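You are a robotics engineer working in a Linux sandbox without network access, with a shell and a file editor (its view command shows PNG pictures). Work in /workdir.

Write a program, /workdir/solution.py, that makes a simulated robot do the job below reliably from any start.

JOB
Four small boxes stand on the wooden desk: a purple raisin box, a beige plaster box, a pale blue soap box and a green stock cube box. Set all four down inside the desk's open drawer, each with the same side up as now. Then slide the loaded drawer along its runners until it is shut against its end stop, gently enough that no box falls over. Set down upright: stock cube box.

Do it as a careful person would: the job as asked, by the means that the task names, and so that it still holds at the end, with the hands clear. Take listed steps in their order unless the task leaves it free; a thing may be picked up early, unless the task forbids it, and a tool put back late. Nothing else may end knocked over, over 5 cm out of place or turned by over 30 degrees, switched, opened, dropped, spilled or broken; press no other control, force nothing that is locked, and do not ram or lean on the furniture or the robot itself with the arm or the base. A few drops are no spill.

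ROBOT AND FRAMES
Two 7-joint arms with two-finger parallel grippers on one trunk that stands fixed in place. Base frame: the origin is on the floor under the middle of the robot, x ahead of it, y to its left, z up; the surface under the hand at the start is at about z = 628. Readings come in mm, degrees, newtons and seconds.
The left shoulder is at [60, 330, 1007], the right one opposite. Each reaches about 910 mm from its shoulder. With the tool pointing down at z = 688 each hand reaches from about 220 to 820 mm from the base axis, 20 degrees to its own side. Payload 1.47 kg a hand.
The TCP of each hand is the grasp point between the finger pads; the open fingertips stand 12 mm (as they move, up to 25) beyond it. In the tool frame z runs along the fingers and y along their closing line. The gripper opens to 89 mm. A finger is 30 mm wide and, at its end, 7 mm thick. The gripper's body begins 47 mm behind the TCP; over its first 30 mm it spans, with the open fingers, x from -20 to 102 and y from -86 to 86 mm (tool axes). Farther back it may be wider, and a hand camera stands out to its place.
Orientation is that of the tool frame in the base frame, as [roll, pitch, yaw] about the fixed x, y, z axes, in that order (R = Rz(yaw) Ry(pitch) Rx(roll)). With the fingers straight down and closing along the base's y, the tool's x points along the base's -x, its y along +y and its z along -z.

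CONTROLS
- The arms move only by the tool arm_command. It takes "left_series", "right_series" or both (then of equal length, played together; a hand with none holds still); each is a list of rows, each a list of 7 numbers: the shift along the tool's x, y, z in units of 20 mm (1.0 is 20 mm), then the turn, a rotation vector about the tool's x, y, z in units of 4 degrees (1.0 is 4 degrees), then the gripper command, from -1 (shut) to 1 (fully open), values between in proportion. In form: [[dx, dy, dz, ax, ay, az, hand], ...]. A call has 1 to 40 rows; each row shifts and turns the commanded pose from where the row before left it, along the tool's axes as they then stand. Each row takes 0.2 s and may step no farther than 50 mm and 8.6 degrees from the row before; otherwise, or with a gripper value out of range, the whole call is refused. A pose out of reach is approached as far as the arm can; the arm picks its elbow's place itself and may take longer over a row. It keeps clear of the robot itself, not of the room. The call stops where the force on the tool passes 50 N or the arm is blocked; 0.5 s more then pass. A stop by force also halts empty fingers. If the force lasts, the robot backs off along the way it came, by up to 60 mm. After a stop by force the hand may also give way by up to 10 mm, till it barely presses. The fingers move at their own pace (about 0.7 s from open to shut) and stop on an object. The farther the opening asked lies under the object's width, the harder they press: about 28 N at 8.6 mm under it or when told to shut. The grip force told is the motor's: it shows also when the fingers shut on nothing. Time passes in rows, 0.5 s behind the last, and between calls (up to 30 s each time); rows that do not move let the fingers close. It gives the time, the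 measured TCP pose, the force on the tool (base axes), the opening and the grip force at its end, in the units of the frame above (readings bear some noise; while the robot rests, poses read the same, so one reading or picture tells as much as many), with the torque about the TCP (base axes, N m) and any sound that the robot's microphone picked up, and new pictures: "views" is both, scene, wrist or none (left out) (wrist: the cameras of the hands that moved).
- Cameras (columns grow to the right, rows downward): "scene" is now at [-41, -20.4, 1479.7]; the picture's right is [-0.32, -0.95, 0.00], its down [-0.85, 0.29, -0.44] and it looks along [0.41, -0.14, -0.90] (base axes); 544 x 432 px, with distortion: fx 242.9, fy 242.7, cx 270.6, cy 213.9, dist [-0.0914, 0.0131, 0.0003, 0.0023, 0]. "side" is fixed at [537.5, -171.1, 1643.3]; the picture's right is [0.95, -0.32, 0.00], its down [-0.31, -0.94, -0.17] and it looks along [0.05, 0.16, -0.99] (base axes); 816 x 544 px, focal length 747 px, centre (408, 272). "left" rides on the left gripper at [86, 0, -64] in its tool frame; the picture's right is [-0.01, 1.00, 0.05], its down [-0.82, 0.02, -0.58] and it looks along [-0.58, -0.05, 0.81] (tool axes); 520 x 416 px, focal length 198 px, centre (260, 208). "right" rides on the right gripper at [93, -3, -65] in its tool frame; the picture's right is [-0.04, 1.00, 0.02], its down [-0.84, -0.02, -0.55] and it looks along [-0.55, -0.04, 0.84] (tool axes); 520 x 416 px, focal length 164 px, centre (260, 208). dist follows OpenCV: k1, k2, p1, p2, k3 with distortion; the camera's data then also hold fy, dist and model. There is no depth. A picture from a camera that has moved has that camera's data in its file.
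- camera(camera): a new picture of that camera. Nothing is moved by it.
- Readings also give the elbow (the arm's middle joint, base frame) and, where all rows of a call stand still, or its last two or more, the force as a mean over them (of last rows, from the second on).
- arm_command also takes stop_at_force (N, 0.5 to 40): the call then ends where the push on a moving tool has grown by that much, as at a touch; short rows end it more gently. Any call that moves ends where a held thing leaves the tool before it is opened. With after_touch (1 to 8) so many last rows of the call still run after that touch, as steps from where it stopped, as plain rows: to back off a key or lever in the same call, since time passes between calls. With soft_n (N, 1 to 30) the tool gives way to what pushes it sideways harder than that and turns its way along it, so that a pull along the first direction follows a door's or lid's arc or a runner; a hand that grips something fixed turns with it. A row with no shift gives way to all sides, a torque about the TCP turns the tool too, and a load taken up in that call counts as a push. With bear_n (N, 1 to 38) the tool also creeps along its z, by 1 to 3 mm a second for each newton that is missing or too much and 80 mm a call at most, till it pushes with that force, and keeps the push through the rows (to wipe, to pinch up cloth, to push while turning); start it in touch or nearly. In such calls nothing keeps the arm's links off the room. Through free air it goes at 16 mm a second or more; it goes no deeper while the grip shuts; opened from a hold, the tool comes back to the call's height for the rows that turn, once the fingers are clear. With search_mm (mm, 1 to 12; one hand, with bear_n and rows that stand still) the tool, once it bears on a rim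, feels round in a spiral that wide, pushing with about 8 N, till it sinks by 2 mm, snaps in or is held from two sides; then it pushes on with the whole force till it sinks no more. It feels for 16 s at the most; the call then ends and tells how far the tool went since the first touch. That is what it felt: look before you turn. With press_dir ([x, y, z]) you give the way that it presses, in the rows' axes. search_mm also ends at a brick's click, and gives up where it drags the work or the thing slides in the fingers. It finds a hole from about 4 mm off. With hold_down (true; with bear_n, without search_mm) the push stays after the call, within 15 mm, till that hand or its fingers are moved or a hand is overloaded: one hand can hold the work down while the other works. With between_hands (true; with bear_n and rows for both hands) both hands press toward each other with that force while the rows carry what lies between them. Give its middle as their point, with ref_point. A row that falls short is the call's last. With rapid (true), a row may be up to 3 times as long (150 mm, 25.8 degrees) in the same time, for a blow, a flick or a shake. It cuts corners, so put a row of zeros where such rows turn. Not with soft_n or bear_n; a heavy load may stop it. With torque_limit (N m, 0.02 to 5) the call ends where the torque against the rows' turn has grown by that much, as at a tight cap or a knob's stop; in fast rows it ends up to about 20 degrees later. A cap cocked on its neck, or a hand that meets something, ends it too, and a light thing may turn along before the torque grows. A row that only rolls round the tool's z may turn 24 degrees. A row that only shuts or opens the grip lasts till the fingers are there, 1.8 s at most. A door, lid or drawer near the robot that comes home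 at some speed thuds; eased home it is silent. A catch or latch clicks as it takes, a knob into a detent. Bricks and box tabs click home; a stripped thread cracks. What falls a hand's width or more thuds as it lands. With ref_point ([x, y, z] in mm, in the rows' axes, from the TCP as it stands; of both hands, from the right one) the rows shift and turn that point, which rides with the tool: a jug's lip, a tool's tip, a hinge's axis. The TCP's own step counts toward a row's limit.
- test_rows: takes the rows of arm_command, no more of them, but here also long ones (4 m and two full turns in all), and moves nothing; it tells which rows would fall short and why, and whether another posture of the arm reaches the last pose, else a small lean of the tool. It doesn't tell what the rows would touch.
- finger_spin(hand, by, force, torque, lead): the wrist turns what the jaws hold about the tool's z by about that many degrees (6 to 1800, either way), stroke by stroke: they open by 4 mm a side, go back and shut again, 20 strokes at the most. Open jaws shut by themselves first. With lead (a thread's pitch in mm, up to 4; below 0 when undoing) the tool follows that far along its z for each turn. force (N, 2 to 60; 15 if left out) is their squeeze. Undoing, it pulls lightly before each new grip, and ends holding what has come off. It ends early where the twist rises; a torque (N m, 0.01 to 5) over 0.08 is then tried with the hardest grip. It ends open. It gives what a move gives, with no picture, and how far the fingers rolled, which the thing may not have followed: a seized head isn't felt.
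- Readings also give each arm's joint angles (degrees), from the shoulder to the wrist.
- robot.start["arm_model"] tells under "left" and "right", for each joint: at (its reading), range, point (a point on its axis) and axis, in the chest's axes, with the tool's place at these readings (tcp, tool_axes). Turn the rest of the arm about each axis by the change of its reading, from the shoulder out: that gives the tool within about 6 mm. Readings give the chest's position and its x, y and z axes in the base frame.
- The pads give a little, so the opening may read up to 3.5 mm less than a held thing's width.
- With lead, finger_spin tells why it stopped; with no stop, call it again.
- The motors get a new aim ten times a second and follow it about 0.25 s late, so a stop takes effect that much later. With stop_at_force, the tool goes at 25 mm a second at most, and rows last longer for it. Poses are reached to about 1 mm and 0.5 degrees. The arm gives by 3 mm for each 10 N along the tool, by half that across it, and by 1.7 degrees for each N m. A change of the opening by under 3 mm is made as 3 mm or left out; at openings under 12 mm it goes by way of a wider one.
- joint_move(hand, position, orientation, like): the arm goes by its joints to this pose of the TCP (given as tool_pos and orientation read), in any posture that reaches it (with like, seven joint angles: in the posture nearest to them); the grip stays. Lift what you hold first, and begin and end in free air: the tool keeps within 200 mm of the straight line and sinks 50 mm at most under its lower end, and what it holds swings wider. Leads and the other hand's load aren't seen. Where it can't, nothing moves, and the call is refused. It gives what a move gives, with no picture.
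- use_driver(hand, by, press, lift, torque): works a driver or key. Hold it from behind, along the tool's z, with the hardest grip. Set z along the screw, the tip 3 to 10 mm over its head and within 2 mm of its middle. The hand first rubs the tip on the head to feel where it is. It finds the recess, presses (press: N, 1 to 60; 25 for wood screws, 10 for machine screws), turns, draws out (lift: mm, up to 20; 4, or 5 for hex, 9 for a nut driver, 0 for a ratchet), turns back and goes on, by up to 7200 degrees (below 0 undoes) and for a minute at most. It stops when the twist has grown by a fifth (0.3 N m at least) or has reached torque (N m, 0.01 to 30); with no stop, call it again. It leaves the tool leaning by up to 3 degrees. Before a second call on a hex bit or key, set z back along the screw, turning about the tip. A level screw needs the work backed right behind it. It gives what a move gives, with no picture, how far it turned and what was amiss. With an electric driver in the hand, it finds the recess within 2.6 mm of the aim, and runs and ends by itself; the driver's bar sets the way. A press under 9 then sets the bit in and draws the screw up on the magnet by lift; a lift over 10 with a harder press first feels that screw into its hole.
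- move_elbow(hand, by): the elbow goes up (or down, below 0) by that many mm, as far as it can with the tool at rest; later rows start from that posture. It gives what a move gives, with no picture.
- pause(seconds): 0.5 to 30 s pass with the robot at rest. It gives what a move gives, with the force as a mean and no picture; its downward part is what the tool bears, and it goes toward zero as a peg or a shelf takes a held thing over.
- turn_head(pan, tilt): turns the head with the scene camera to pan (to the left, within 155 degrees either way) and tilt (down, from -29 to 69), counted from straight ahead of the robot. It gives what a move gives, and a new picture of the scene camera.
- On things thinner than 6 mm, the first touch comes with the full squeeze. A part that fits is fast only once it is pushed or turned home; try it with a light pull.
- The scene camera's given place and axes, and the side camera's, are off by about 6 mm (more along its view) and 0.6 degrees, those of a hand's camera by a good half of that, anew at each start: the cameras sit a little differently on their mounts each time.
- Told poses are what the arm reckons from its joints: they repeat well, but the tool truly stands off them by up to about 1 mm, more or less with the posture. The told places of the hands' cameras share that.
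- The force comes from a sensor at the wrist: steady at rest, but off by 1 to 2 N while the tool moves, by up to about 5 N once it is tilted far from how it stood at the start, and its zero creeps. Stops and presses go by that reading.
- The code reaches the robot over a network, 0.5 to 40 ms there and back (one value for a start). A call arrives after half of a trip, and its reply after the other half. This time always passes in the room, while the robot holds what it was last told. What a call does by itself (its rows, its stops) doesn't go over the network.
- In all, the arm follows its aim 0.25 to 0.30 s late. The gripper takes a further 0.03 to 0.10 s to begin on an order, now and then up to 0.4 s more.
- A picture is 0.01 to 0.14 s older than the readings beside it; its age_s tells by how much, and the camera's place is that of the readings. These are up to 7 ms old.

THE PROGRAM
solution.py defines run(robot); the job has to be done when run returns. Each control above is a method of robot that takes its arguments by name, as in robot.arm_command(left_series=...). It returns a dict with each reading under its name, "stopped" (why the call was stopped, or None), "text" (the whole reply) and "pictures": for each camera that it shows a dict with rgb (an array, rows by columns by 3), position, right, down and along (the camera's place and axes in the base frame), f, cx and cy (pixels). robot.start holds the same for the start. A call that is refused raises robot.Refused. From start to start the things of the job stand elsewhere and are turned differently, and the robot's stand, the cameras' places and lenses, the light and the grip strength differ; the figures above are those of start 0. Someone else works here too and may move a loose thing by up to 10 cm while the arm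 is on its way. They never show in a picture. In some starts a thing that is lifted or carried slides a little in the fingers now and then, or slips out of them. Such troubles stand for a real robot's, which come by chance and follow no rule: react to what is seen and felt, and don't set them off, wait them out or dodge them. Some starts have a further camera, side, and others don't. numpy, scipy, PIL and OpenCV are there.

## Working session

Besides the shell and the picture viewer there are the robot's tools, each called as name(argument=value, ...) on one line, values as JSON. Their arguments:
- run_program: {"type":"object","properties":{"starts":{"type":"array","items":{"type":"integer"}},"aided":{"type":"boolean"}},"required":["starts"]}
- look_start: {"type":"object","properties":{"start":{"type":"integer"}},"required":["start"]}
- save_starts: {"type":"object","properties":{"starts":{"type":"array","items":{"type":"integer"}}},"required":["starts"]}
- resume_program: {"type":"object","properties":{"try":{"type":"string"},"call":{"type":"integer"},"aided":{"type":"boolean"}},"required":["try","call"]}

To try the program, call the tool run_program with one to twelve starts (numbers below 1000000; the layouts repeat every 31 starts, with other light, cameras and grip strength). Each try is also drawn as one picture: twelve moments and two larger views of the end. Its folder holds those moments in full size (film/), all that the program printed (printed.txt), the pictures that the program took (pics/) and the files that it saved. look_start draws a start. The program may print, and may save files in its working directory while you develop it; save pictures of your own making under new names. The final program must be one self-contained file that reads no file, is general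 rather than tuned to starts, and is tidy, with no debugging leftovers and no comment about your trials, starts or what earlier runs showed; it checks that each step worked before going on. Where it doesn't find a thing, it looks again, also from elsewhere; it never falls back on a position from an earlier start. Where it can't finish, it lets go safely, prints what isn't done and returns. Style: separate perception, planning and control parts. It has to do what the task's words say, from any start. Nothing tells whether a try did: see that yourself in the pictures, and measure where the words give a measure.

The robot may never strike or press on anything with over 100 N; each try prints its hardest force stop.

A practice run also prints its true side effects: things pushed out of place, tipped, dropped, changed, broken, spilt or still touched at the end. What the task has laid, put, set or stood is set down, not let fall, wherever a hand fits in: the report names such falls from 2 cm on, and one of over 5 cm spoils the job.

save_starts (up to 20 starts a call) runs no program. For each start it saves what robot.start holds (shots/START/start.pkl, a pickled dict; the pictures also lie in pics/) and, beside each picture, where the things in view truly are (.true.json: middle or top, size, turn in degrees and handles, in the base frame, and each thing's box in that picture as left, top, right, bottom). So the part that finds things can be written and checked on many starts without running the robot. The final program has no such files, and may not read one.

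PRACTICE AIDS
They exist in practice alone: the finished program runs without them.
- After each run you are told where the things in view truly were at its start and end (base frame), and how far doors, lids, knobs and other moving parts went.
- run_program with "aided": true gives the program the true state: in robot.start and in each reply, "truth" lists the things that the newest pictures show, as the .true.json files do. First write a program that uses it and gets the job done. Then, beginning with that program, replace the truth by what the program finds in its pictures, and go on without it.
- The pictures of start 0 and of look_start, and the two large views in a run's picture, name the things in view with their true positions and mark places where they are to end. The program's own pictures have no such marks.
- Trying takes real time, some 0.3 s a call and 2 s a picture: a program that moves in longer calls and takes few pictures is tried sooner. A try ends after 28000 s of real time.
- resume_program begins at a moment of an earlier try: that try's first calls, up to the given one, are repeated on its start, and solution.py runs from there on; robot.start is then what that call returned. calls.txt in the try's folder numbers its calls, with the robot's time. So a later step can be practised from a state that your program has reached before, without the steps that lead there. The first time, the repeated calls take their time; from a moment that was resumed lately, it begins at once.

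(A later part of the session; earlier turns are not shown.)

```bash
cd /workdir && ls && cat build.sh && wc -l src/*.py && cat src/a_geom.py src/b_models.py
```

```text
aided_job.py
build.sh
dev.py
devdrop.py
devtail.py
meas.py
meas2.py
mont.py
pics
reach.py
rep.sh
runs
shots
solution.py
src
src_bak1
src_bak2
start0
summ.py
t1.py
t10.py
t11.py
t12.py
t13.py
t14.py
t15.py
t16.py
t17.py
t18.py
t19.py
t2.py
t20.py
t21.py
t3.py
t4.py
t5.py
t6.py
t7.py
t8.py
t9.py
tplan.py
truthlib.py
v
vox.pkl
#!/bin/bash
cd /workdir
if [ "$1" = final ]; then cat src/[a-f]_*.py | grep -v '#DEV$' > solution.py; else cat src/[a-f]_*.py devtail.py $2 > solution.py; fi
python -c "import solution" && wc -l solution.py
   155 src/a_geom.py
   357 src/b_models.py
   701 src/c_percept.py
   625 src/d_plan.py
   111 src/e_control.py
   392 src/f_job.py
  2341 total
"""Put four small boxes into the desk's open drawer and slide the drawer shut.

The file has five parts: geometry and models, perception, planning, control, and the job.
Lengths are in mm and angles in radians, unless a name says otherwise.

The desk frame has its origin on the desk's top, at the front edge over the middle of the
drawer; its x runs toward the back of the desk, y to the left and z up.
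"""
import functools
import itertools
from collections import Counter
from dataclasses import dataclass, field, replace

import cv2
import numpy as np
from scipy import ndimage
from scipy.sparse.csgraph import dijkstra
from scipy.spatial.distance import cdist
from scipy.spatial.transform import Rotation

# ======================================================================================
# Geometry and models
# ======================================================================================

HANDS = ("left", "right")
DEG = np.pi / 180
X, Y, Z = np.eye(3)


def other(hand):
    return HANDS[1 - HANDS.index(hand)]


def shift(x=0.0, y=0.0, z=0.0):
    """A translation as a 4 x 4 pose; arrays give a stack of poses."""
    offset = np.stack(np.broadcast_arrays(x, y, z), -1)
    pose = np.tile(np.eye(4), offset.shape[:-1] + (1, 1))
    pose[..., :3, 3] = offset
    return pose


def turn(axis, angle):
    """A rotation about a unit axis as a 4 x 4 pose; an array gives a stack of poses."""
    k = np.zeros((4, 4))
    k[:3, :3] = [[0, -axis[2], axis[1]], [axis[2], 0, -axis[0]], [-axis[1], axis[0], 0]]
    angle = np.asarray(angle, float)[..., None, None]
    return np.eye(4) + np.sin(angle) * k + (1 - np.cos(angle)) * (k @ k)


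def make_pose(position, rotation):
    pose = np.eye(4)
    pose[:3, :3], pose[:3, 3] = rotation, position
    return pose


def level_pose(x, y, z, yaw):
    return shift(x, y, z) @ turn(Z, yaw)


def inverse(pose):
    return np.linalg.inv(pose)


def apply(pose, points):
    """Points (n, 3) carried by one pose or by a stack of poses."""
    return points @ np.swapaxes(pose[..., :3, :3], -1, -2) + pose[..., None, :3, 3]


def norm(vectors):
    return np.sqrt(np.einsum("...i,...i->...", vectors, vectors))


def rotation_vector(matrix):
    return Rotation.from_matrix(matrix).as_rotvec()


def between(start, end, steps):
    """Poses evenly along the straight way from start (left out) to end."""
    share = np.arange(1, steps + 1)[:, None] / steps
    poses = shift(*(start[:3, 3] + share * (end[:3, 3] - start[:3, 3])).T)
    swing = rotation_vector(start[:3, :3].T @ end[:3, :3])
    poses[:, :3, :3] = start[:3, :3] @ Rotation.from_rotvec(share * swing).as_matrix()
    return poses


def grid(*axes):
    """Every combination of the given values, as one flat array for each axis."""
    return [a.ravel() for a in np.meshgrid(*axes, indexing="ij")]


def lattice(xs, ys, z, step):
    """A table of points that covers a level rectangle."""
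    x, y = np.meshgrid(*(np.arange(low, max(low, high) + 1e-6, step) for low, high in (xs, ys)),
                       indexing="ij")
    return np.dstack([x, y, np.full(x.shape, z)])


def spread_out(points, ranked, count):
    """The first few of the ranked indices whose points lie well apart."""
    ranked, picked = np.array(ranked, int), []
    while len(ranked) and len(picked) < count:
        picked.append(ranked[0])
        ranked = ranked[norm(points[ranked] - points[ranked[0]]) > 35]
    return picked


CORNERS = np.array(list(itertools.product((-1.0, 1.0), repeat=3)))
EDGES = np.array([pair for pair in itertools.combinations(range(8), 2)
                  if norm(CORNERS[pair[0]] - CORNERS[pair[1]]) == 2])
ROLLS = [make_pose(0, np.round(axes)) for axes in Rotation.create_group("O").as_matrix()]


@dataclass(eq=False)
class Block:
    """A cuboid, by the pose of its middle and its half sizes."""
    pose: np.ndarray
    half: np.ndarray

    @staticmethod
    def spanning(frame, xs, ys, zs):
        ends = np.array([xs, ys, zs], float)
        return Block(frame @ shift(*ends.mean(1)), np.abs(ends[:, 1] - ends[:, 0]) / 2)

    def local(self, points):
        return (points - self.pose[:3, 3]) @ self.pose[:3, :3]

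    def at(self, shares):
        """Points given in shares (-1 to 1) of the half sizes."""
        return apply(self.pose, shares * self.half)

    def grown(self, by):
        return Block(self.pose, self.half + by)

    def distance(self, points):
        over = np.abs(self.local(points)) - self.half
        deepest = np.maximum(np.maximum(over[..., 0], over[..., 1]), over[..., 2])
        return norm(np.maximum(over, 0)) + np.minimum(deepest, 0)

    def edges(self, count):
        """For `count` points on each edge: place, step to the next, and the two faces' normals."""
        one, two = CORNERS[EDGES.T]
        shares = one + ((np.arange(count) + 0.5) / count)[:, None, None] * (two - one)
        faces = np.array([np.diag(middle)[middle != 0] for middle in (one + two) / 2])
        steps = (two - one) * self.half / count
        axes = np.concatenate([steps[:, None], faces], 1) @ self.pose[:3, :3].T
        return np.concatenate([self.at(shares.reshape(-1, 3))[:, None],
                               np.tile(axes, (count, 1, 1))], 1)

    def hides(self, eye, points):
        """Which of the points the block hides from the eye."""
        start = self.local(eye)
        ray = self.local(points) - start + 1e-9
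        one, two = (-self.half - start) / ray, (self.half - start) / ray
        enter, leave = np.minimum(one, two).max(-1), np.maximum(one, two).min(-1)
        return (enter < leave) & (enter < 1) & (leave > 0)


# ---- The things of the job ----

BOX_SIZES = {"raisin box": (60, 42, 22), "plaster box": (100, 65, 25),
             "soap box": (88, 56, 30), "stock cube box": (70, 30, 50)}


def heading(pose):
    return np.arctan2(pose[1, 0], pose[0, 0])


@dataclass(eq=False)
class Box(Block):
    """A box, with its steepest axis as z. `up` is the side that has to end on top."""
    name: str = ""
    up: np.ndarray = field(default_factory=Z.copy)
    askew: bool = False     # it leans or lies on something

    @property
    def middle(self):
        return self.pose[:3, 3]

    @property
    def rolls_needed(self):
        """The quarter turns, each about the fingers' closing line, that bring it right side up."""
        if abs(self.up[2]) > 0.5:
            return 0 if self.up[2] > 0 else 2
        return 1 if 2 * self.half @ np.abs(np.cross(self.up, Z)) < WIDEST_GRIP else 2

    def recast(self, roll):
        """The same box in the same place, with its axes named as they are after a roll."""
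        axes = np.round(roll[:3, :3])
        return replace(self, pose=self.pose @ roll.T, half=np.abs(axes) @ self.half, up=axes @ self.up)

    @property
    def measures(self):
        """The middle of its foot, its heading, pitch and roll, and its half sizes."""
        x, y, z = self.pose[2, :3]
        return np.r_[self.at(-Z)[0], heading(self.pose), -np.arcsin(x), np.arctan2(y, z), self.half]

    @measures.setter
    def measures(self, values):
        self.half = values[6:]
        self.pose = (level_pose(*values[:4]) @ turn(Y, values[4]) @ turn(X, values[5])
                     @ shift(z=self.half[2]))

    def expected(self):
        """What the measures are taken to be before any picture, and how nearly."""
        half = np.sort(BOX_SIZES[self.name])[np.argsort(np.argsort(self.half))] / 2
        leaning = np.full(2, 0.3 if self.askew else 1e-5)
        return (np.r_[self.measures[:4], self.measures[4:6] * self.askew, half],
                np.r_[20, 20, 20, 0.3, leaning, 0.02 * half])

    def parts(self):
        """The blocks to trace in pictures, each with its colours and its points to an edge."""
        return [(self, PRINT, 9)]


def outline_balls(half):
    """Points over the surface of a cuboid, as balls without a radius."""
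    shares = np.array(grid(*[np.linspace(-1, 1, int(h // 12) + 2) for h in half])).T
    shares = shares[(np.abs(shares) == 1).any(1)]
    return np.c_[shares * half, np.zeros(len(shares))]


@dataclass(eq=False)
class Desk:
    """The desk and its drawer. The sizes are first guesses, which the pictures refine."""
    frame: np.ndarray
    opening: float
    floor: float = -108.0
    left_end: float = 282.0
    slab: float = 27.0
    front_half: float = 217.0
    front_top: float = -30.5
    wall_half: float = 211.5
    wall_top: float = -46.0

    SIZES = ("floor", "left_end", "slab", "front_half", "front_top", "wall_half", "wall_top")
    FRONT_THICK = 19.0
    FRONT_HIGH = 88.0
    WALL = 12.0
    DEPTH = 700.0
    RECESS = 17.0       # of the shut drawer's face behind the desk's edge

    @property
    def measures(self):
        return np.r_[self.frame[:3, 3], heading(self.frame), self.opening,
                     [getattr(self, size) for size in self.SIZES]]

    @measures.setter
    def measures(self, values):
        self.frame, self.opening = level_pose(*values[:4]), values[4]
        vars(self).update(zip(self.SIZES, values[5:]))

    def expected(self):
        sizes = np.array([getattr(Desk, size) for size in self.SIZES])
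        return np.r_[self.measures[:5], sizes], np.r_[20, 20, 6, 0.1, 20, 1 + 0.01 * np.abs(sizes)]

    def parts(self):
        near_top = self.block((0, 1200), (-700, self.left_end), (-self.slab, 0))
        body = self.block((self.face + self.FRONT_THICK, 200), (-self.wall_half, self.wall_half),
                          (self.floor - 8, self.wall_top))
        return [(near_top, ("veneer",), 60), (self.front(), ("veneer",), 16), (body, ("lining",), 24)]

    @property
    def face(self):
        return self.RECESS - self.opening

    @property
    def inside(self):
        """The x and y ranges of the drawer's floor that lie open to above."""
        half = self.wall_half - self.WALL
        return (self.face + self.FRONT_THICK + self.WALL, 0.0), (-half, half)

    def block(self, xs, ys, zs):
        return Block.spanning(self.frame, xs, ys, zs)

    def to_base(self, points):
        return np.asarray(points, float) @ self.frame[:3, :3].T + self.frame[:3, 3]

    def local(self, points):
        return (points - self.frame[:3, 3]) @ self.frame[:3, :3]

    def top(self):
        return self.block((0, self.DEPTH), (-900, self.left_end), (-self.slab, 0))

    def front(self):
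        return self.block((self.face, self.face + self.FRONT_THICK),
                          (-self.front_half, self.front_half),
                          (self.front_top - self.FRONT_HIGH, self.front_top))

    def walls(self):
        (near, _), (_, half) = self.inside
        heights = (self.floor - 8, self.wall_top)
        sides = [self.block((near - self.WALL, 60), (s * half, s * (half + self.WALL)), heights)
                 for s in (-1, 1)]
        return sides + [self.block((near - self.WALL, near), (-half, half), heights)]

    def knob(self):
        middle = self.front_top - self.FRONT_HIGH / 2
        return self.block((self.face - 33, self.face), (-14, 14), (middle - 14, middle + 14))

    def supports(self):
        """The desk's top and the drawer's floor."""
        (near, _), ys = self.inside
        return [self.top(), self.block((near, 60), ys, (self.floor - 15, self.floor))]

    def underframe(self):
        return self.block((self.RECESS, self.DEPTH), (-900, self.left_end - 10), (-700, -self.slab))

    def flanks(self):
        """The underframe to either side of the drawer."""
        return [self.block((self.RECESS - 5, self.DEPTH), ys, (-700, -self.slab))
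                for ys in ((-900, -self.wall_half), (self.wall_half, self.left_end - 10))]

    def fittings(self):
        return [self.front(), self.knob(), *self.walls(), self.underframe()]

    def screens(self):
        """What can hide the inside of the drawer."""
        return [self.top(), self.front(), *self.walls()]

    def keep_out(self):
        """Room that the job does not need, and where other furniture stands."""
        return [self.block((-500, 60), (-1500, -390), (-700, 290)),     # the seat at the desk
                self.block((50, 700), (-1500, -180), (0, 220)),         # the far end of the top
                self.block((510, 700), (-1500, 60), (0, 500)),          # the back of the top
                self.block((680, 900), (-1500, 2000), (-700, 1500)),    # the wall
                self.block((130, 700), (830, 2000), (-700, 1500))]      # the doorway

    def unexplored(self):
        """Room where things may stand, for as long as it has not been looked over."""
        return [self.block((0, 700), (-900, 30), (0, 230)),
                self.block((-380, 700), (-300, 350), (-200, 110))]

    def beneath(self, point):
        """The nearest spot on the top or well within the drawer, in the desk frame."""
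        x, y, _ = self.local(point)
        return (x, y, 0.0) if x > 25 else (self.inside[0][0] / 2, np.clip(y, -120, 120), self.floor)

    def holds(self, box):
        """Whether the box is in the drawer."""
        x, y, z = self.local(box.middle)
        return x > self.face and abs(y) < self.wall_half and z < 0


# ---- The robot ----

FULL_GAP = 88.8
WIDEST_GRIP = 80.0
DOWN = turn(Y, np.pi)


def knuckle_angle(gap):
    return np.arcsin((gap / 2 - 9) / 55)


def fingertip(gap):
    """How far the fingertips stand beyond the TCP; the linkage swings them out as it shuts."""
    return 55 * np.cos(knuckle_angle(gap)) - 30


def pad_balls(gap):
    """The finger pads as rows of x, y, z and radius in the tool frame."""
    x, y, back = grid((-12.8, -4.3, 4.3, 12.8), (-1, 1), (3.2, 12, 22, 34))
    return np.c_[x, y * (gap / 2 + 3.2), fingertip(gap) - back, np.full(x.size, 3.2)]


def linkage_balls(gap):
    """What carries the pads."""
    tip, side, swing = fingertip(gap), gap / 2, knuckle_angle(gap) + 22 * DEG
    half = [(x, side + 8.5, tip - back, 4) for x in (-5, 5) for back in (14, 24, 34)]
    half += [(x, side + 11, tip - 46, 7) for x in (-9, 0, 9)]
    half += [(0, side + 18.5, tip - 53.5, 9), (0, side + 26, tip - 61, 9)]
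    half += [(0, 35 + r * np.sin(swing), r * np.cos(swing) - 91, 11) for r in (30, 49)]
    return np.array(half + [(x, -y, z, r) for x, y, z, r in half])


def housing_balls(lens):
    """The gripper's body and what is mounted on it, given the camera's pose on the tool."""
    balls = [(x, y, -57, 13) for x in (-13, 13) for y in (-39, -13, 13, 39)]
    balls += [(x, y, -80, 21) for x in (-9, 9) for y in (-32, 0, 32)]
    balls += [(x, y, -106, 26) for x in (-8, 8) for y in (-26, 0, 26)]
    balls += [(x, y, -132, 31) for x in (-7, 7) for y in (-18, 18)]
    balls += [(-46, y, z, 14) for y in (-7, 7) for z in (-91, -111)]
    balls += [(0, 0, -163, 41), (0, -44, -165, 14)]
    camera = lens[:3, 3] - 15 * lens[:3, 2]
    balls += [(*(camera + s * ([35, 0, -124] - camera)), 10) for s in (0.4, 0.6, 0.8)]
    return np.array(balls + [(*camera, 25)])


def carried(pose, balls):
    """Centres and radii of balls that ride on a pose or on a stack of poses."""
    return apply(pose, balls[:, :3]), balls[:, 3]


class Arm:
    """Kinematics and shape of one arm. The methods take stacks of postures or poses."""

    # Link number, centre (from the shoulder, with all joints at zero) and radius.
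    SHAPE = [(1, 0, 0, 0, 68), (1, 0, 0, 80, 58), (1, 0, 0, 150, 56), (2, 0, 0, 220, 56),
             (2, 52, -22, 293, 56), (2, 52, 22, 293, 56), (3, -22, 0, 345, 56),
             (3, -25, 0, 410, 56), (4, -25, 0, 470, 58), (4, -25, 0, 530, 58),
             (4, -25, 0, 585, 60), (4, -25, -22, 636, 50), (4, -25, 22, 636, 50),
             (5, -101, 0, 628, 47), (5, -101, 0, 672, 45), (5, -70, 0, 660, 45)]
    LEVER = 300.0   # the shift that weighs as much as a turn of one radian

    def __init__(self, model, chest, lens):
        self.rest = np.radians(model["at"])
        low, high = np.radians(model["range"]).T
        self.low, self.high = low + 8 * DEG, high - 8 * DEG
        self.low[[3, 5]] = 34 * DEG, -45 * DEG      # neither stretched out nor folded up
        self.high[[3, 5]] = 165 * DEG, 150 * DEG
        self.points = apply(chest, np.array(model["point"], float))
        axes = np.array(model["axis"], float) @ chest[:3, :3].T
        self.axes = axes / norm(axes)[:, None]
        tool_axes = Rotation.from_matrix(np.array(model["tool_axes"]).T).as_matrix()
        self.rest_tool = chest @ make_pose(model["tcp"], tool_axes)
        self.shoulder = self.points[0]
        self.sense = np.sign(self.axes[0, 2])
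        self.lens = lens
        self.housing = housing_balls(lens)
        zero = self.links(np.zeros(7))
        self.shape = [(link, apply(inverse(zero[link]), (self.shoulder + centre)[None]))
                      for link, *centre, _ in self.SHAPE]
        self.radii = np.array([ball[-1] for ball in self.SHAPE], float)

    def links(self, q):
        """The motion of each link away from the rest posture."""
        frames, frame = [], np.eye(4)
        for i, (point, axis) in enumerate(zip(self.points, self.axes)):
            step = turn(axis, q[..., i] - self.rest[i])
            step[..., :3, 3] = point - step[..., :3, :3] @ point
            frame = frame @ step
            frames.append(frame)
        return frames

    def tool(self, q):
        return self.links(q)[-1] @ self.rest_tool

    def hand_balls(self, gap):
        return np.vstack([pad_balls(gap), linkage_balls(gap), self.housing])

    def link_balls(self, q):
        frames = self.links(q)
        return np.concatenate([apply(frames[i], at) for i, at in self.shape], -2), self.radii

    def coarse_balls(self, q):
        """The whole arm in one posture, for the other arm to keep away from."""
        hand = np.array([(0, 0, -130, 65), (0, -40, -40, 62), (0, 40, -40, 62), (85, 0, -82, 40)])
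        return np.vstack([np.column_stack(self.link_balls(q)),
                          np.column_stack(carried(self.tool(q), hand))])

    def _correction(self, q, goals, free):
        """One damped least-squares step toward the goals, and the distance left."""
        frames = np.stack(self.links(q), 1)
        tool = frames[:, -1] @ self.rest_tool
        axes = np.einsum("njab,jb->nja", frames[..., :3, :3], self.axes)
        points = np.einsum("njab,jb->nja", frames[..., :3, :3], self.points) + frames[..., :3, 3]
        sweep = np.cross(axes, tool[:, None, :3, 3] - points) / self.LEVER
        columns = np.concatenate([sweep, axes], -1) * free[..., None]
        error = np.c_[(goals[:, :3, 3] - tool[:, :3, 3]) / self.LEVER,
                      rotation_vector(goals[:, :3, :3] @ tool[:, :3, :3].transpose(0, 2, 1))]
        square = columns.transpose(0, 2, 1) @ columns + 3e-4 * np.eye(6)
        step = (columns @ np.linalg.solve(square, error[..., None]))[..., 0]
        step *= np.minimum(1, 0.45 / (np.abs(step).max(1, keepdims=True) + 1e-9))
        return step, norm(error) * self.LEVER

    def solve(self, goals, seeds=None, slack=0.0, rounds=16):
        """Postures for the goals, from the seeds or else with the elbow up, and which reach."""
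        q = self.elbow_up(goals) if seeds is None else np.broadcast_to(seeds, (len(goals), 7))
        q, free = q.copy(), np.ones((len(goals), 7))
        low, high = self.low - slack, self.high + slack
        busy = np.arange(len(goals))
        for _ in range(rounds):
            step, left = self._correction(q[busy], goals[busy], free[busy])
            busy, step = busy[left > 0.2], step[left > 0.2]
            if not len(busy):
                break
            wanted = q[busy] + step
            q[busy] = np.clip(wanted, low, high)
            free[busy] = np.where(q[busy] == wanted, 1.0, 0.02)
        return q, ~np.isin(np.arange(len(goals)), busy)

    def follow(self, q, ways):
        """The postures along straight moves, given as (step, move, 4, 4), and which get through."""
        postures, through = [], np.ones(len(q), bool)
        for goals in ways:
            q, reached = self.solve(goals, q, slack=4 * DEG, rounds=6)
            through &= reached & (np.minimum(q - self.low, self.high - q).min(1) > -3.9 * DEG)
            postures.append(q)
        return np.array(postures), through

    def elbow_up(self, goals):
        """Rough postures for the goals, with the arm in a vertical plane."""
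        wrist = goals[:, :3, 3] - 247 * goals[:, :3, 2] - self.shoulder
        bearing = np.arctan2(wrist[:, 1], wrist[:, 0])
        outward = goals[:, 0, 2] * np.cos(bearing) + goals[:, 1, 2] * np.sin(bearing)
        q = np.tile(np.radians([0.0, 15, 0, 105, 0, 60, 0]), (len(goals), 1))
        q[:, 0] = self.sense * bearing
        q[:, 5] -= np.arctan2(outward, -goals[:, 2, 2])
        rest = self.tool(q)[:, :3, :3].transpose(0, 2, 1) @ goals[:, :3, :3]
        roll = np.arctan2(rest[:, 1, 0] - rest[:, 0, 1], rest[:, 0, 0] + rest[:, 1, 1])
        q[:, 6] = self.sense * roll
        return np.clip(q, self.low, self.high)

    def strain(self, q):
        """A cost for postures that are near a limit, stretched, or have the elbow swung out."""
        frames = self.links(q)
        elbow = apply(frames[2], self.points[3:4])[..., 0, :] - self.shoulder
        wrist = apply(frames[3], self.points[4:5])[..., 0, :] - self.shoulder
        across = np.cross(elbow, wrist)
        swung = np.abs(across[..., 2]) / norm(across)
        room = np.minimum(q - self.low, self.high - q)
        return (np.maximum(1 - room / (15 * DEG), 0) ** 2).sum(-1) * 1.5 + 4 * swung ** 2
```

```bash
cd /workdir && cat src/f_job.py
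```

```text
class Motions:
    """Moves one hand at a time along planned ways, and does the steps that touch things."""

    def __init__(self, body, scene):
        self.body, self.scene = body, scene
        self.planner = Planner(body.arms, scene)
        self.hand = None    # the one at work

    def plan(self, as_parked=False):
        """The planner, told where the arms are, or that the working one can make way."""
        planner, hand = self.planner, self.hand
        planner.idle = {h: self.body.posture(h) for h in HANDS}
        if as_parked:
            planner.idle[hand] = [*planner.rest_postures(hand, planner.idle[hand]), planner.idle[hand]][0]
        return planner

    def travel(self, postures, grasp=None):
        """Goes to the first of the postures that has a clear way. Gives its index, or None."""
        body, hand = self.body, self.hand
        balls = (self.planner.laden_balls(grasp, body.gap(hand)) if grasp
                 else body.arms[hand].hand_balls(body.gap(hand)))
        for index, goal in enumerate(postures):
            for _ in range(3):
                planner, now = self.plan(), body.posture(hand)
                obstacles = planner.everything(hand)
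                if planner.room(hand, now[None], balls, obstacles)[0] < -15:
                    say('stuck', hand)  #DEV
                    return None
                path = planner.path(hand, now, goal, balls, obstacles)
                if path is None:
                    say('no path', hand)  #DEV
                    break
                if self._follow(path, grasp):
                    return index
        return None

    def _follow(self, path, grasp):
        """Tells whether the arm kept near enough to the path to go it to the end."""
        body, hand = self.body, self.hand
        for q in path:
            stopped = body.swing(hand, q)
            if grasp:
                self._keep(grasp)
            if stopped:
                raise Trouble(f"the {hand} arm was stopped on its way: {stopped}")
            if np.abs(body.posture(hand) - q).max() > 4 * DEG: say('off', np.degrees(body.posture(hand) - q).round(), q is path[-1])  #DEV
            if np.abs(body.posture(hand) - q).max() > 6 * DEG and q is not path[-1]:
                return False
        return True

    def park(self):
        now = self.body.posture(self.hand)
        postures = self.plan().rest_postures(self.hand, now)
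        return any(np.abs(q - now).max() < 4 * DEG for q in postures) or self.travel(postures) is not None

    def use(self, hand):
        if hand != self.hand:
            self.park()
            self.hand = hand

    def view(self, eye, xs, ys, z):
        """A view of a level rectangle from near the eye, both in the desk frame, or None."""
        body, desk, hand = self.body, self.scene.desk, self.hand
        targets = desk.to_base(np.array(grid(np.linspace(*xs, 6), np.linspace(*ys, 6), [z])).T)
        postures = self.plan().viewpoints(hand, body.posture(hand), body.first_views[hand],
                                          desk.to_base(eye), targets)
        return None if self.travel(postures[:3]) is None else body.look(hand)

    def _hover(self, hand, box, reach, least_share):
        """Goes above a box and looks at it. Gives the reach, corrected by what was seen."""
        self.use(hand)
        planned = box.pose
        if self.travel([reach.posture]) is None:
            raise Trouble(f"there is no clear way to the {box.name}")
        self._check(box, least_share)
        correction = box.pose @ inverse(planned)
        return replace(reach, tool=correction @ reach.tool, above=correction @ reach.above)

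    def _check(self, box, least_share):
        view = self.body.look(self.hand)
        confirmed = self.scene.confirms(view, box, least_share)
        view.drop_image()
        dev_errors(self.scene, [box])  #DEV
        if not confirmed and least_share > 0:
            raise Trouble(f"the {box.name} does not show where it was expected")

    def _sink(self, goal, speed, force):
        """Goes down to a pose or till it touches, and gives the height that is left."""
        self.body.slide(self.hand, goal, speed, stop_at_force=force)
        return self.body.tool(self.hand)[2, 3] - goal[2, 3]

    def _let_go(self, reach, gap):
        """Opens the fingers this far, and takes them up and away."""
        self.body.set_gap(self.hand, gap)
        self.body.slide(self.hand, np.array([reach.above, reach.standoff]), 70)
        self.body.set_gap(self.hand, FULL_GAP)

    def _keep(self, grasp):
        if not self.body.holds(self.hand):
            raise Trouble(f"the {grasp.box.name} slipped out of the fingers")

    def grip(self, grasp, least_share):
        body, hand, box = self.body, grasp.hand, grasp.box
        reach = self._hover(hand, box, grasp.reach, least_share)
        try:
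            body.set_gap(hand, grasp.gap)
            body.slide(hand, reach.above)
            if self._sink(reach.tool, 25, 6) > 3:
                raise Trouble(f"the fingers met something on their way round the {box.name}")
            self._check(box, least_share / 3)
            body.set_gap(hand, grasp.width - 9)
            say('grip', body.gap(hand), round(grasp.width, 1), body.reading[hand + '_grip_force'], body.force(hand))  #DEV
            if not body.holds(hand) or body.gap(hand) > grasp.width + 5:
                raise Trouble(f"the fingers did not close on the {box.name} as expected")
        except Trouble:
            self._let_go(reach, grasp.gap)
            raise
        self.scene.taken(box)

    def _carry(self, grasp, places):
        """Takes the gripped box to above one of the places, and gives that place."""
        body, hand = self.body, self.hand
        if grasp.box.askew and body.tool(hand)[2, 3] < grasp.reach.tool[2, 3] + 5:
            body.slide(hand, grasp.reach.above, 50)
        for place in places:
            way = self.plan().carry(grasp, body.posture(hand), body.tool(hand), place)
            if way is not None:
                stopped = body.slide(hand, way[0], 50) or body.slide(hand, way[1:], 130)
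                self._keep(grasp)
                if stopped:
                    raise Trouble(f"the {hand} arm was stopped on its way: {stopped}")
                if (np.abs(body.tool(hand) - way[-1]) < (0.05, 0.05, 0.05, 5)).all():
                    return place
                say('carry fell short')  #DEV
                break
        say('carry by joints')  #DEV
        body.slide(hand, shift(z=45) @ body.tool(hand), 50)
        self._keep(grasp)
        index = self.travel([place.reach.posture for place in places], grasp)
        if index is None:
            raise Trouble(f"there is no clear way for the {grasp.box.name}")
        body.slide(hand, places[index].reach.above)
        return places[index]

    def put(self, grasp, places):
        """Sets the gripped box down, by touch, at the first of the places that takes it."""
        body, hand, places = self.body, self.hand, places[:5]
        while places:
            place = self._carry(grasp, places)
            dev_held(self, grasp)  #DEV
            over, below = body.tool(hand), shift(z=-8) @ place.reach.tool
            if self._sink(shift(z=14) @ place.reach.tool, 25, 5) < 2:
                left = self._sink(below, 7, 3)
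            else:
                self._keep(grasp)
                left = self._sink(below, 7, 10)     # a box that hangs askew is pressed level
            say('set', round(left - 8, 1), body.force(hand), body.gap(hand))  #DEV
            if left < 28 and body.holds(hand):
                self._let_go(place.reach, release_gap(grasp.width))
                self.scene.placed(place.box)
                return self._check(place.box, 0.5)
            body.slide(hand, over, 60)
            self._keep(grasp)
            places.remove(place)
        raise Trouble(f"something is in the way of the {grasp.box.name}")

    def drag(self, drag, least_share):
        body, hand = self.body, drag.hand
        reach = self._hover(hand, drag.box, drag.reach, least_share)
        body.set_gap(hand, drag.GAP)
        body.slide(hand, reach.above)
        on_top = 1 < self._sink(shift(z=-8) @ reach.tool, 12, 3) < 15
        if on_top:
            now = body.tool(hand)
            body.slide(hand, drag.move @ now, 20, bear_n=5, press_dir=(-now[2, :3]).tolist())
        body.slide(hand, shift(z=45) @ body.tool(hand), 60)
        body.set_gap(hand, FULL_GAP)
        if not on_top:
            raise Trouble(f"the fingertips did not land on the {drag.box.name}")

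    def push(self, stroke):
        """Does a stroke, and tells whether the drawer's end stop was felt."""
        body, hand, desk = self.body, stroke.hand, self.scene.desk
        inward = desk.frame[:3, 0]

        def opening():
            return (stroke.tool(desk, 0) - body.tool(hand))[:3, 3] @ inward

        def pressure():
            return (unloaded - body.force(hand)) @ inward

        body.slide(hand, stroke.tool(desk, desk.opening + stroke.LEAD), 40)
        unloaded, at_stop = body.force(hand), False
        body.slide(hand, stroke.tool(desk, desk.opening - 8), 15, stop_at_force=40)
        body.slide(hand, stroke.tool(desk, max(stroke.until, 15)), 25,
                   stop_at_force=float(np.clip(45 - pressure(), 8, 25)))
        enough = min(max(pressure(), 0) + 12, 46)
        say('pushed', round(opening(), 1), round(pressure(), 1))  #DEV
        for _ in range(0 if stroke.until else 4):
            before = opening()
            stopped = body.slide(hand, stroke.tool(desk, before - 28), 4,
                                 stop_at_force=float(np.clip(enough - pressure(), 4, 40)))
            say('end', round(opening(), 1), round(pressure(), 1), bool(stopped), 'heard' in body.reading['text'])  #DEV
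            if before - opening() < 1.5 or opening() < -15:
                at_stop = bool(stopped) and abs(opening()) < 15
                break
        self.scene.drawer_moved(0.0 if at_stop else opening())
        body.slide(hand, stroke.tool(desk, opening() + 40), 40)
        return at_stop


# ======================================================================================
# The job
# ======================================================================================

class Job:
    # In the desk frame: where to look from, and the x range, y range and height to look at.
    SURVEY = [((50, 150, 340), (-200, 330), (-100, 300), 0),
              ((-120, 30, 300), (-300, 50), (-230, 230), -40),
              ((270, 170, 300), (0, 350), (-100, 290), 0)]
    FRONT_VIEW = ((-220, 30, 160), (-120, 50), (-230, 230), -40)
    ELSEWHERE = np.array([(0, 0, 0), (-70, 60, -50), (20, -90, 40), (-60, -40, 90)])

    def __init__(self, robot):
        self.body, self.scene = Body(robot), Scene()
        self.motions = Motions(self.body, self.scene)
        self.hands = []     # those that are free to move
        self.approaches, self.drags = Counter(), Counter()     # so far, for each box
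        self.shut = False

    def run(self):
        self.find_desk()
        self.choose_hands()
        self.load_drawer()
        self.shut_drawer()

    def find_desk(self):
        views = list(self.body.first_views.values())
        for heads in ([], [(0, 50), (35, 55), (-35, 55)], [(80, 55), (-80, 55)]):
            views += [self.body.look_around(*head) for head in heads]
            if self.scene.locate_desk(views):
                dev_errors(self.scene, [])  #DEV
                return
        raise Trouble("the desk with the open drawer was not found")

    def choose_hands(self):
        """Parks the farther arm, and leaves the nearer one at work."""
        body, desk, motions = self.body, self.scene.desk, self.motions
        middle, furniture = desk.to_base([60, 100, 0]), Obstacles(desk.keep_out())
        for hand in sorted(HANDS, key=lambda h: norm(body.arms[h].shoulder - middle)):
            balls = body.arms[hand].hand_balls(FULL_GAP)
            if motions.planner.room(hand, body.posture(hand)[None], balls, furniture)[0] > 0:
                motions.hand = hand
                if not self.hands or motions.park():
                    self.hands.append(hand)
        if not self.hands:
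            raise Trouble("neither arm has room to move")
        motions.hand = self.hands[0]

    def survey(self, spot=None):
        """Looks the desk and the drawer over, again from elsewhere while a box is missing.

        A spot where a box was lost is also looked at from close by.
        """
        for round_, offset in enumerate(self.ELSEWHERE):
            sights = [(eye + offset, *sight) for eye, *sight in self.SURVEY]
            if spot is not None:
                x, y, z = spot
                eyes = apply(level_pose(x, y, z, round_ + np.arange(3) * 2.1), np.array([[110, 0, 230]]))
                sights += [(eye, (x - 110, x + 110), (y - 110, y + 110), z) for eye in eyes[:, 0]]
            views = [view for sight in sights if (view := self.motions.view(*sight))]
            if len(views) > 1:
                self.scene.survey(views)
                dev_errors(self.scene, self.scene.boxes.values())  #DEV
                for view in views:
                    view.drop_image()
                if not self.scene.missing():
                    return
            elif len(self.hands) > 1:
                self.motions.use(other(self.motions.hand))

    def load_drawer(self):
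        """Stores box after box, till a survey shows them all in the drawer."""
        scene, spot = self.scene, None
        for _ in range(14):
            try:
                self.survey(spot if scene.missing() else None)
                if not scene.waiting():
                    break
                for _ in range(8):
                    if not (scene.waiting() and self.store_one()):
                        break
            except Trouble as trouble:
                print(f"Looking again, as {trouble}.")
                say('TROUBLE', trouble)  #DEV
                spot = scene.desk.beneath(self.body.tool(self.motions.hand)[:3, 3])
                self.free_hand()
        if len(scene.stored()) < len(BOX_SIZES):
            raise Trouble("not all boxes could be stored")

    def store_one(self):
        """Stores the easiest box, or else prepares one. Tells whether the scene is still known."""
        planner = self.motions.plan(as_parked=True)
        order = planner.pick_order(self.hands, self.motions.hand)
        cost = order[0][0].reach.cost if order else np.inf
        for box in self.scene.waiting() if cost > 7 else ():
            if box.rolls_needed or box.askew or self.scene.desk.holds(box):
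                regrasp = not order and planner.regrasp(self.hands, box)
                if regrasp:
                    say('regrasp')  #DEV
                    self.move_box(*regrasp)
                    return True
            elif self.drags[box.name] < 2:
                for hand in self.hands:
                    drag = planner.drag(hand, box, min(cost - 3, 8))
                    if drag:
                        say('drag', box.name, hand, round(cost, 1), drag.move[:3, 3], drag.reach.tool[:3, 2])  #DEV
                        self.drags[box.name] += 1
                        self.motions.drag(drag, 0.3)
                        return False
        if not order:
            raise Trouble("no box can be gripped")
        self.move_box(order[0][0], planner.arrange(order))
        return True

    def move_box(self, grasp, places):
        """Where close looks keep doubting a box that surveys find, they are trusted less."""
        name = grasp.box.name
        say('plan', grasp.box.name, grasp.hand, 'cost %.1f tilt %.0f room %.1f gap %.0f' % (grasp.reach.cost, np.degrees(np.arccos(-grasp.reach.tool[2, 2].clip(-1, 1))), grasp.room, grasp.gap), 'rolls' * bool(grasp.box.rolls_needed))  #DEV
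        self.approaches[name] += 1
        self.motions.grip(grasp, 0.75 - 0.25 * self.approaches[name])
        self.approaches[name] = 0
        self.motions.put(grasp, places)

    def free_hand(self):
        """Opens the working hand; what it still holds is first lowered onto what lies beneath."""
        body, hand = self.body, self.motions.hand
        if body.holds(hand):
            now = body.tool(hand)
            if not body.slide(hand, shift(z=-250) @ now, 25, stop_at_force=5):
                raise Trouble("there is nothing beneath the box to set it on")
            body.set_gap(hand, release_gap(body.gap(hand)))
            body.slide(hand, now, 60)
        body.set_gap(hand, FULL_GAP)

    def shut_drawer(self):
        body, scene, motions = self.body, self.scene, self.motions
        for offset in self.ELSEWHERE:
            planner = motions.plan(as_parked=True)
            strokes = planner.best_strokes(self.hands, motions.hand, body.posture(motions.hand))
            if not strokes:
                raise Trouble("the drawer's face is out of reach")
            motions.use(strokes[0].hand)
            body.set_gap(motions.hand, 0)
            index = motions.travel([stroke.posture for stroke in strokes[:8]])
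            if index is None:
                raise Trouble("there is no clear way to the drawer's face")
            say('stroke', strokes[index].hand, strokes[index].until, round(strokes[index].cost, 1), strokes[index].touch[:3, 2:].T.round(1).ravel())  #DEV
            at_stop = motions.push(strokes[index])
            body.set_gap(motions.hand, FULL_GAP)
            eye, *sight = self.FRONT_VIEW
            view = motions.view(eye + offset / 3, *sight) or body.look("scene")
            scene.measure_opening(view)
            say('opening seen', scene.desk.opening, at_stop)  #DEV
            if at_stop and scene.desk.opening < 40:
                self.shut = True
                return
        raise Trouble("the drawer does not come to its end stop")

    def withdraw(self):
        if self.hands:
            self.free_hand()
            self.motions.park()

    def left_to_do(self):
        stored = [box.name for box in self.scene.stored()]
        steps = [f"the {name} is not in the drawer" for name in BOX_SIZES if name not in stored]
        return steps + ([] if self.shut else ["the drawer is not shut"])


def run(robot):
    job = Job(robot)
    dev_begin(job)  #DEV
    for step in (job.run, job.withdraw):
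        try:
            step()
        except Trouble as trouble:
            print(f"Giving up, as {trouble}.")
    left = job.left_to_do()
    print("Not done: " + "; ".join(left) + "." if left else "All four boxes are in the shut drawer.")
```

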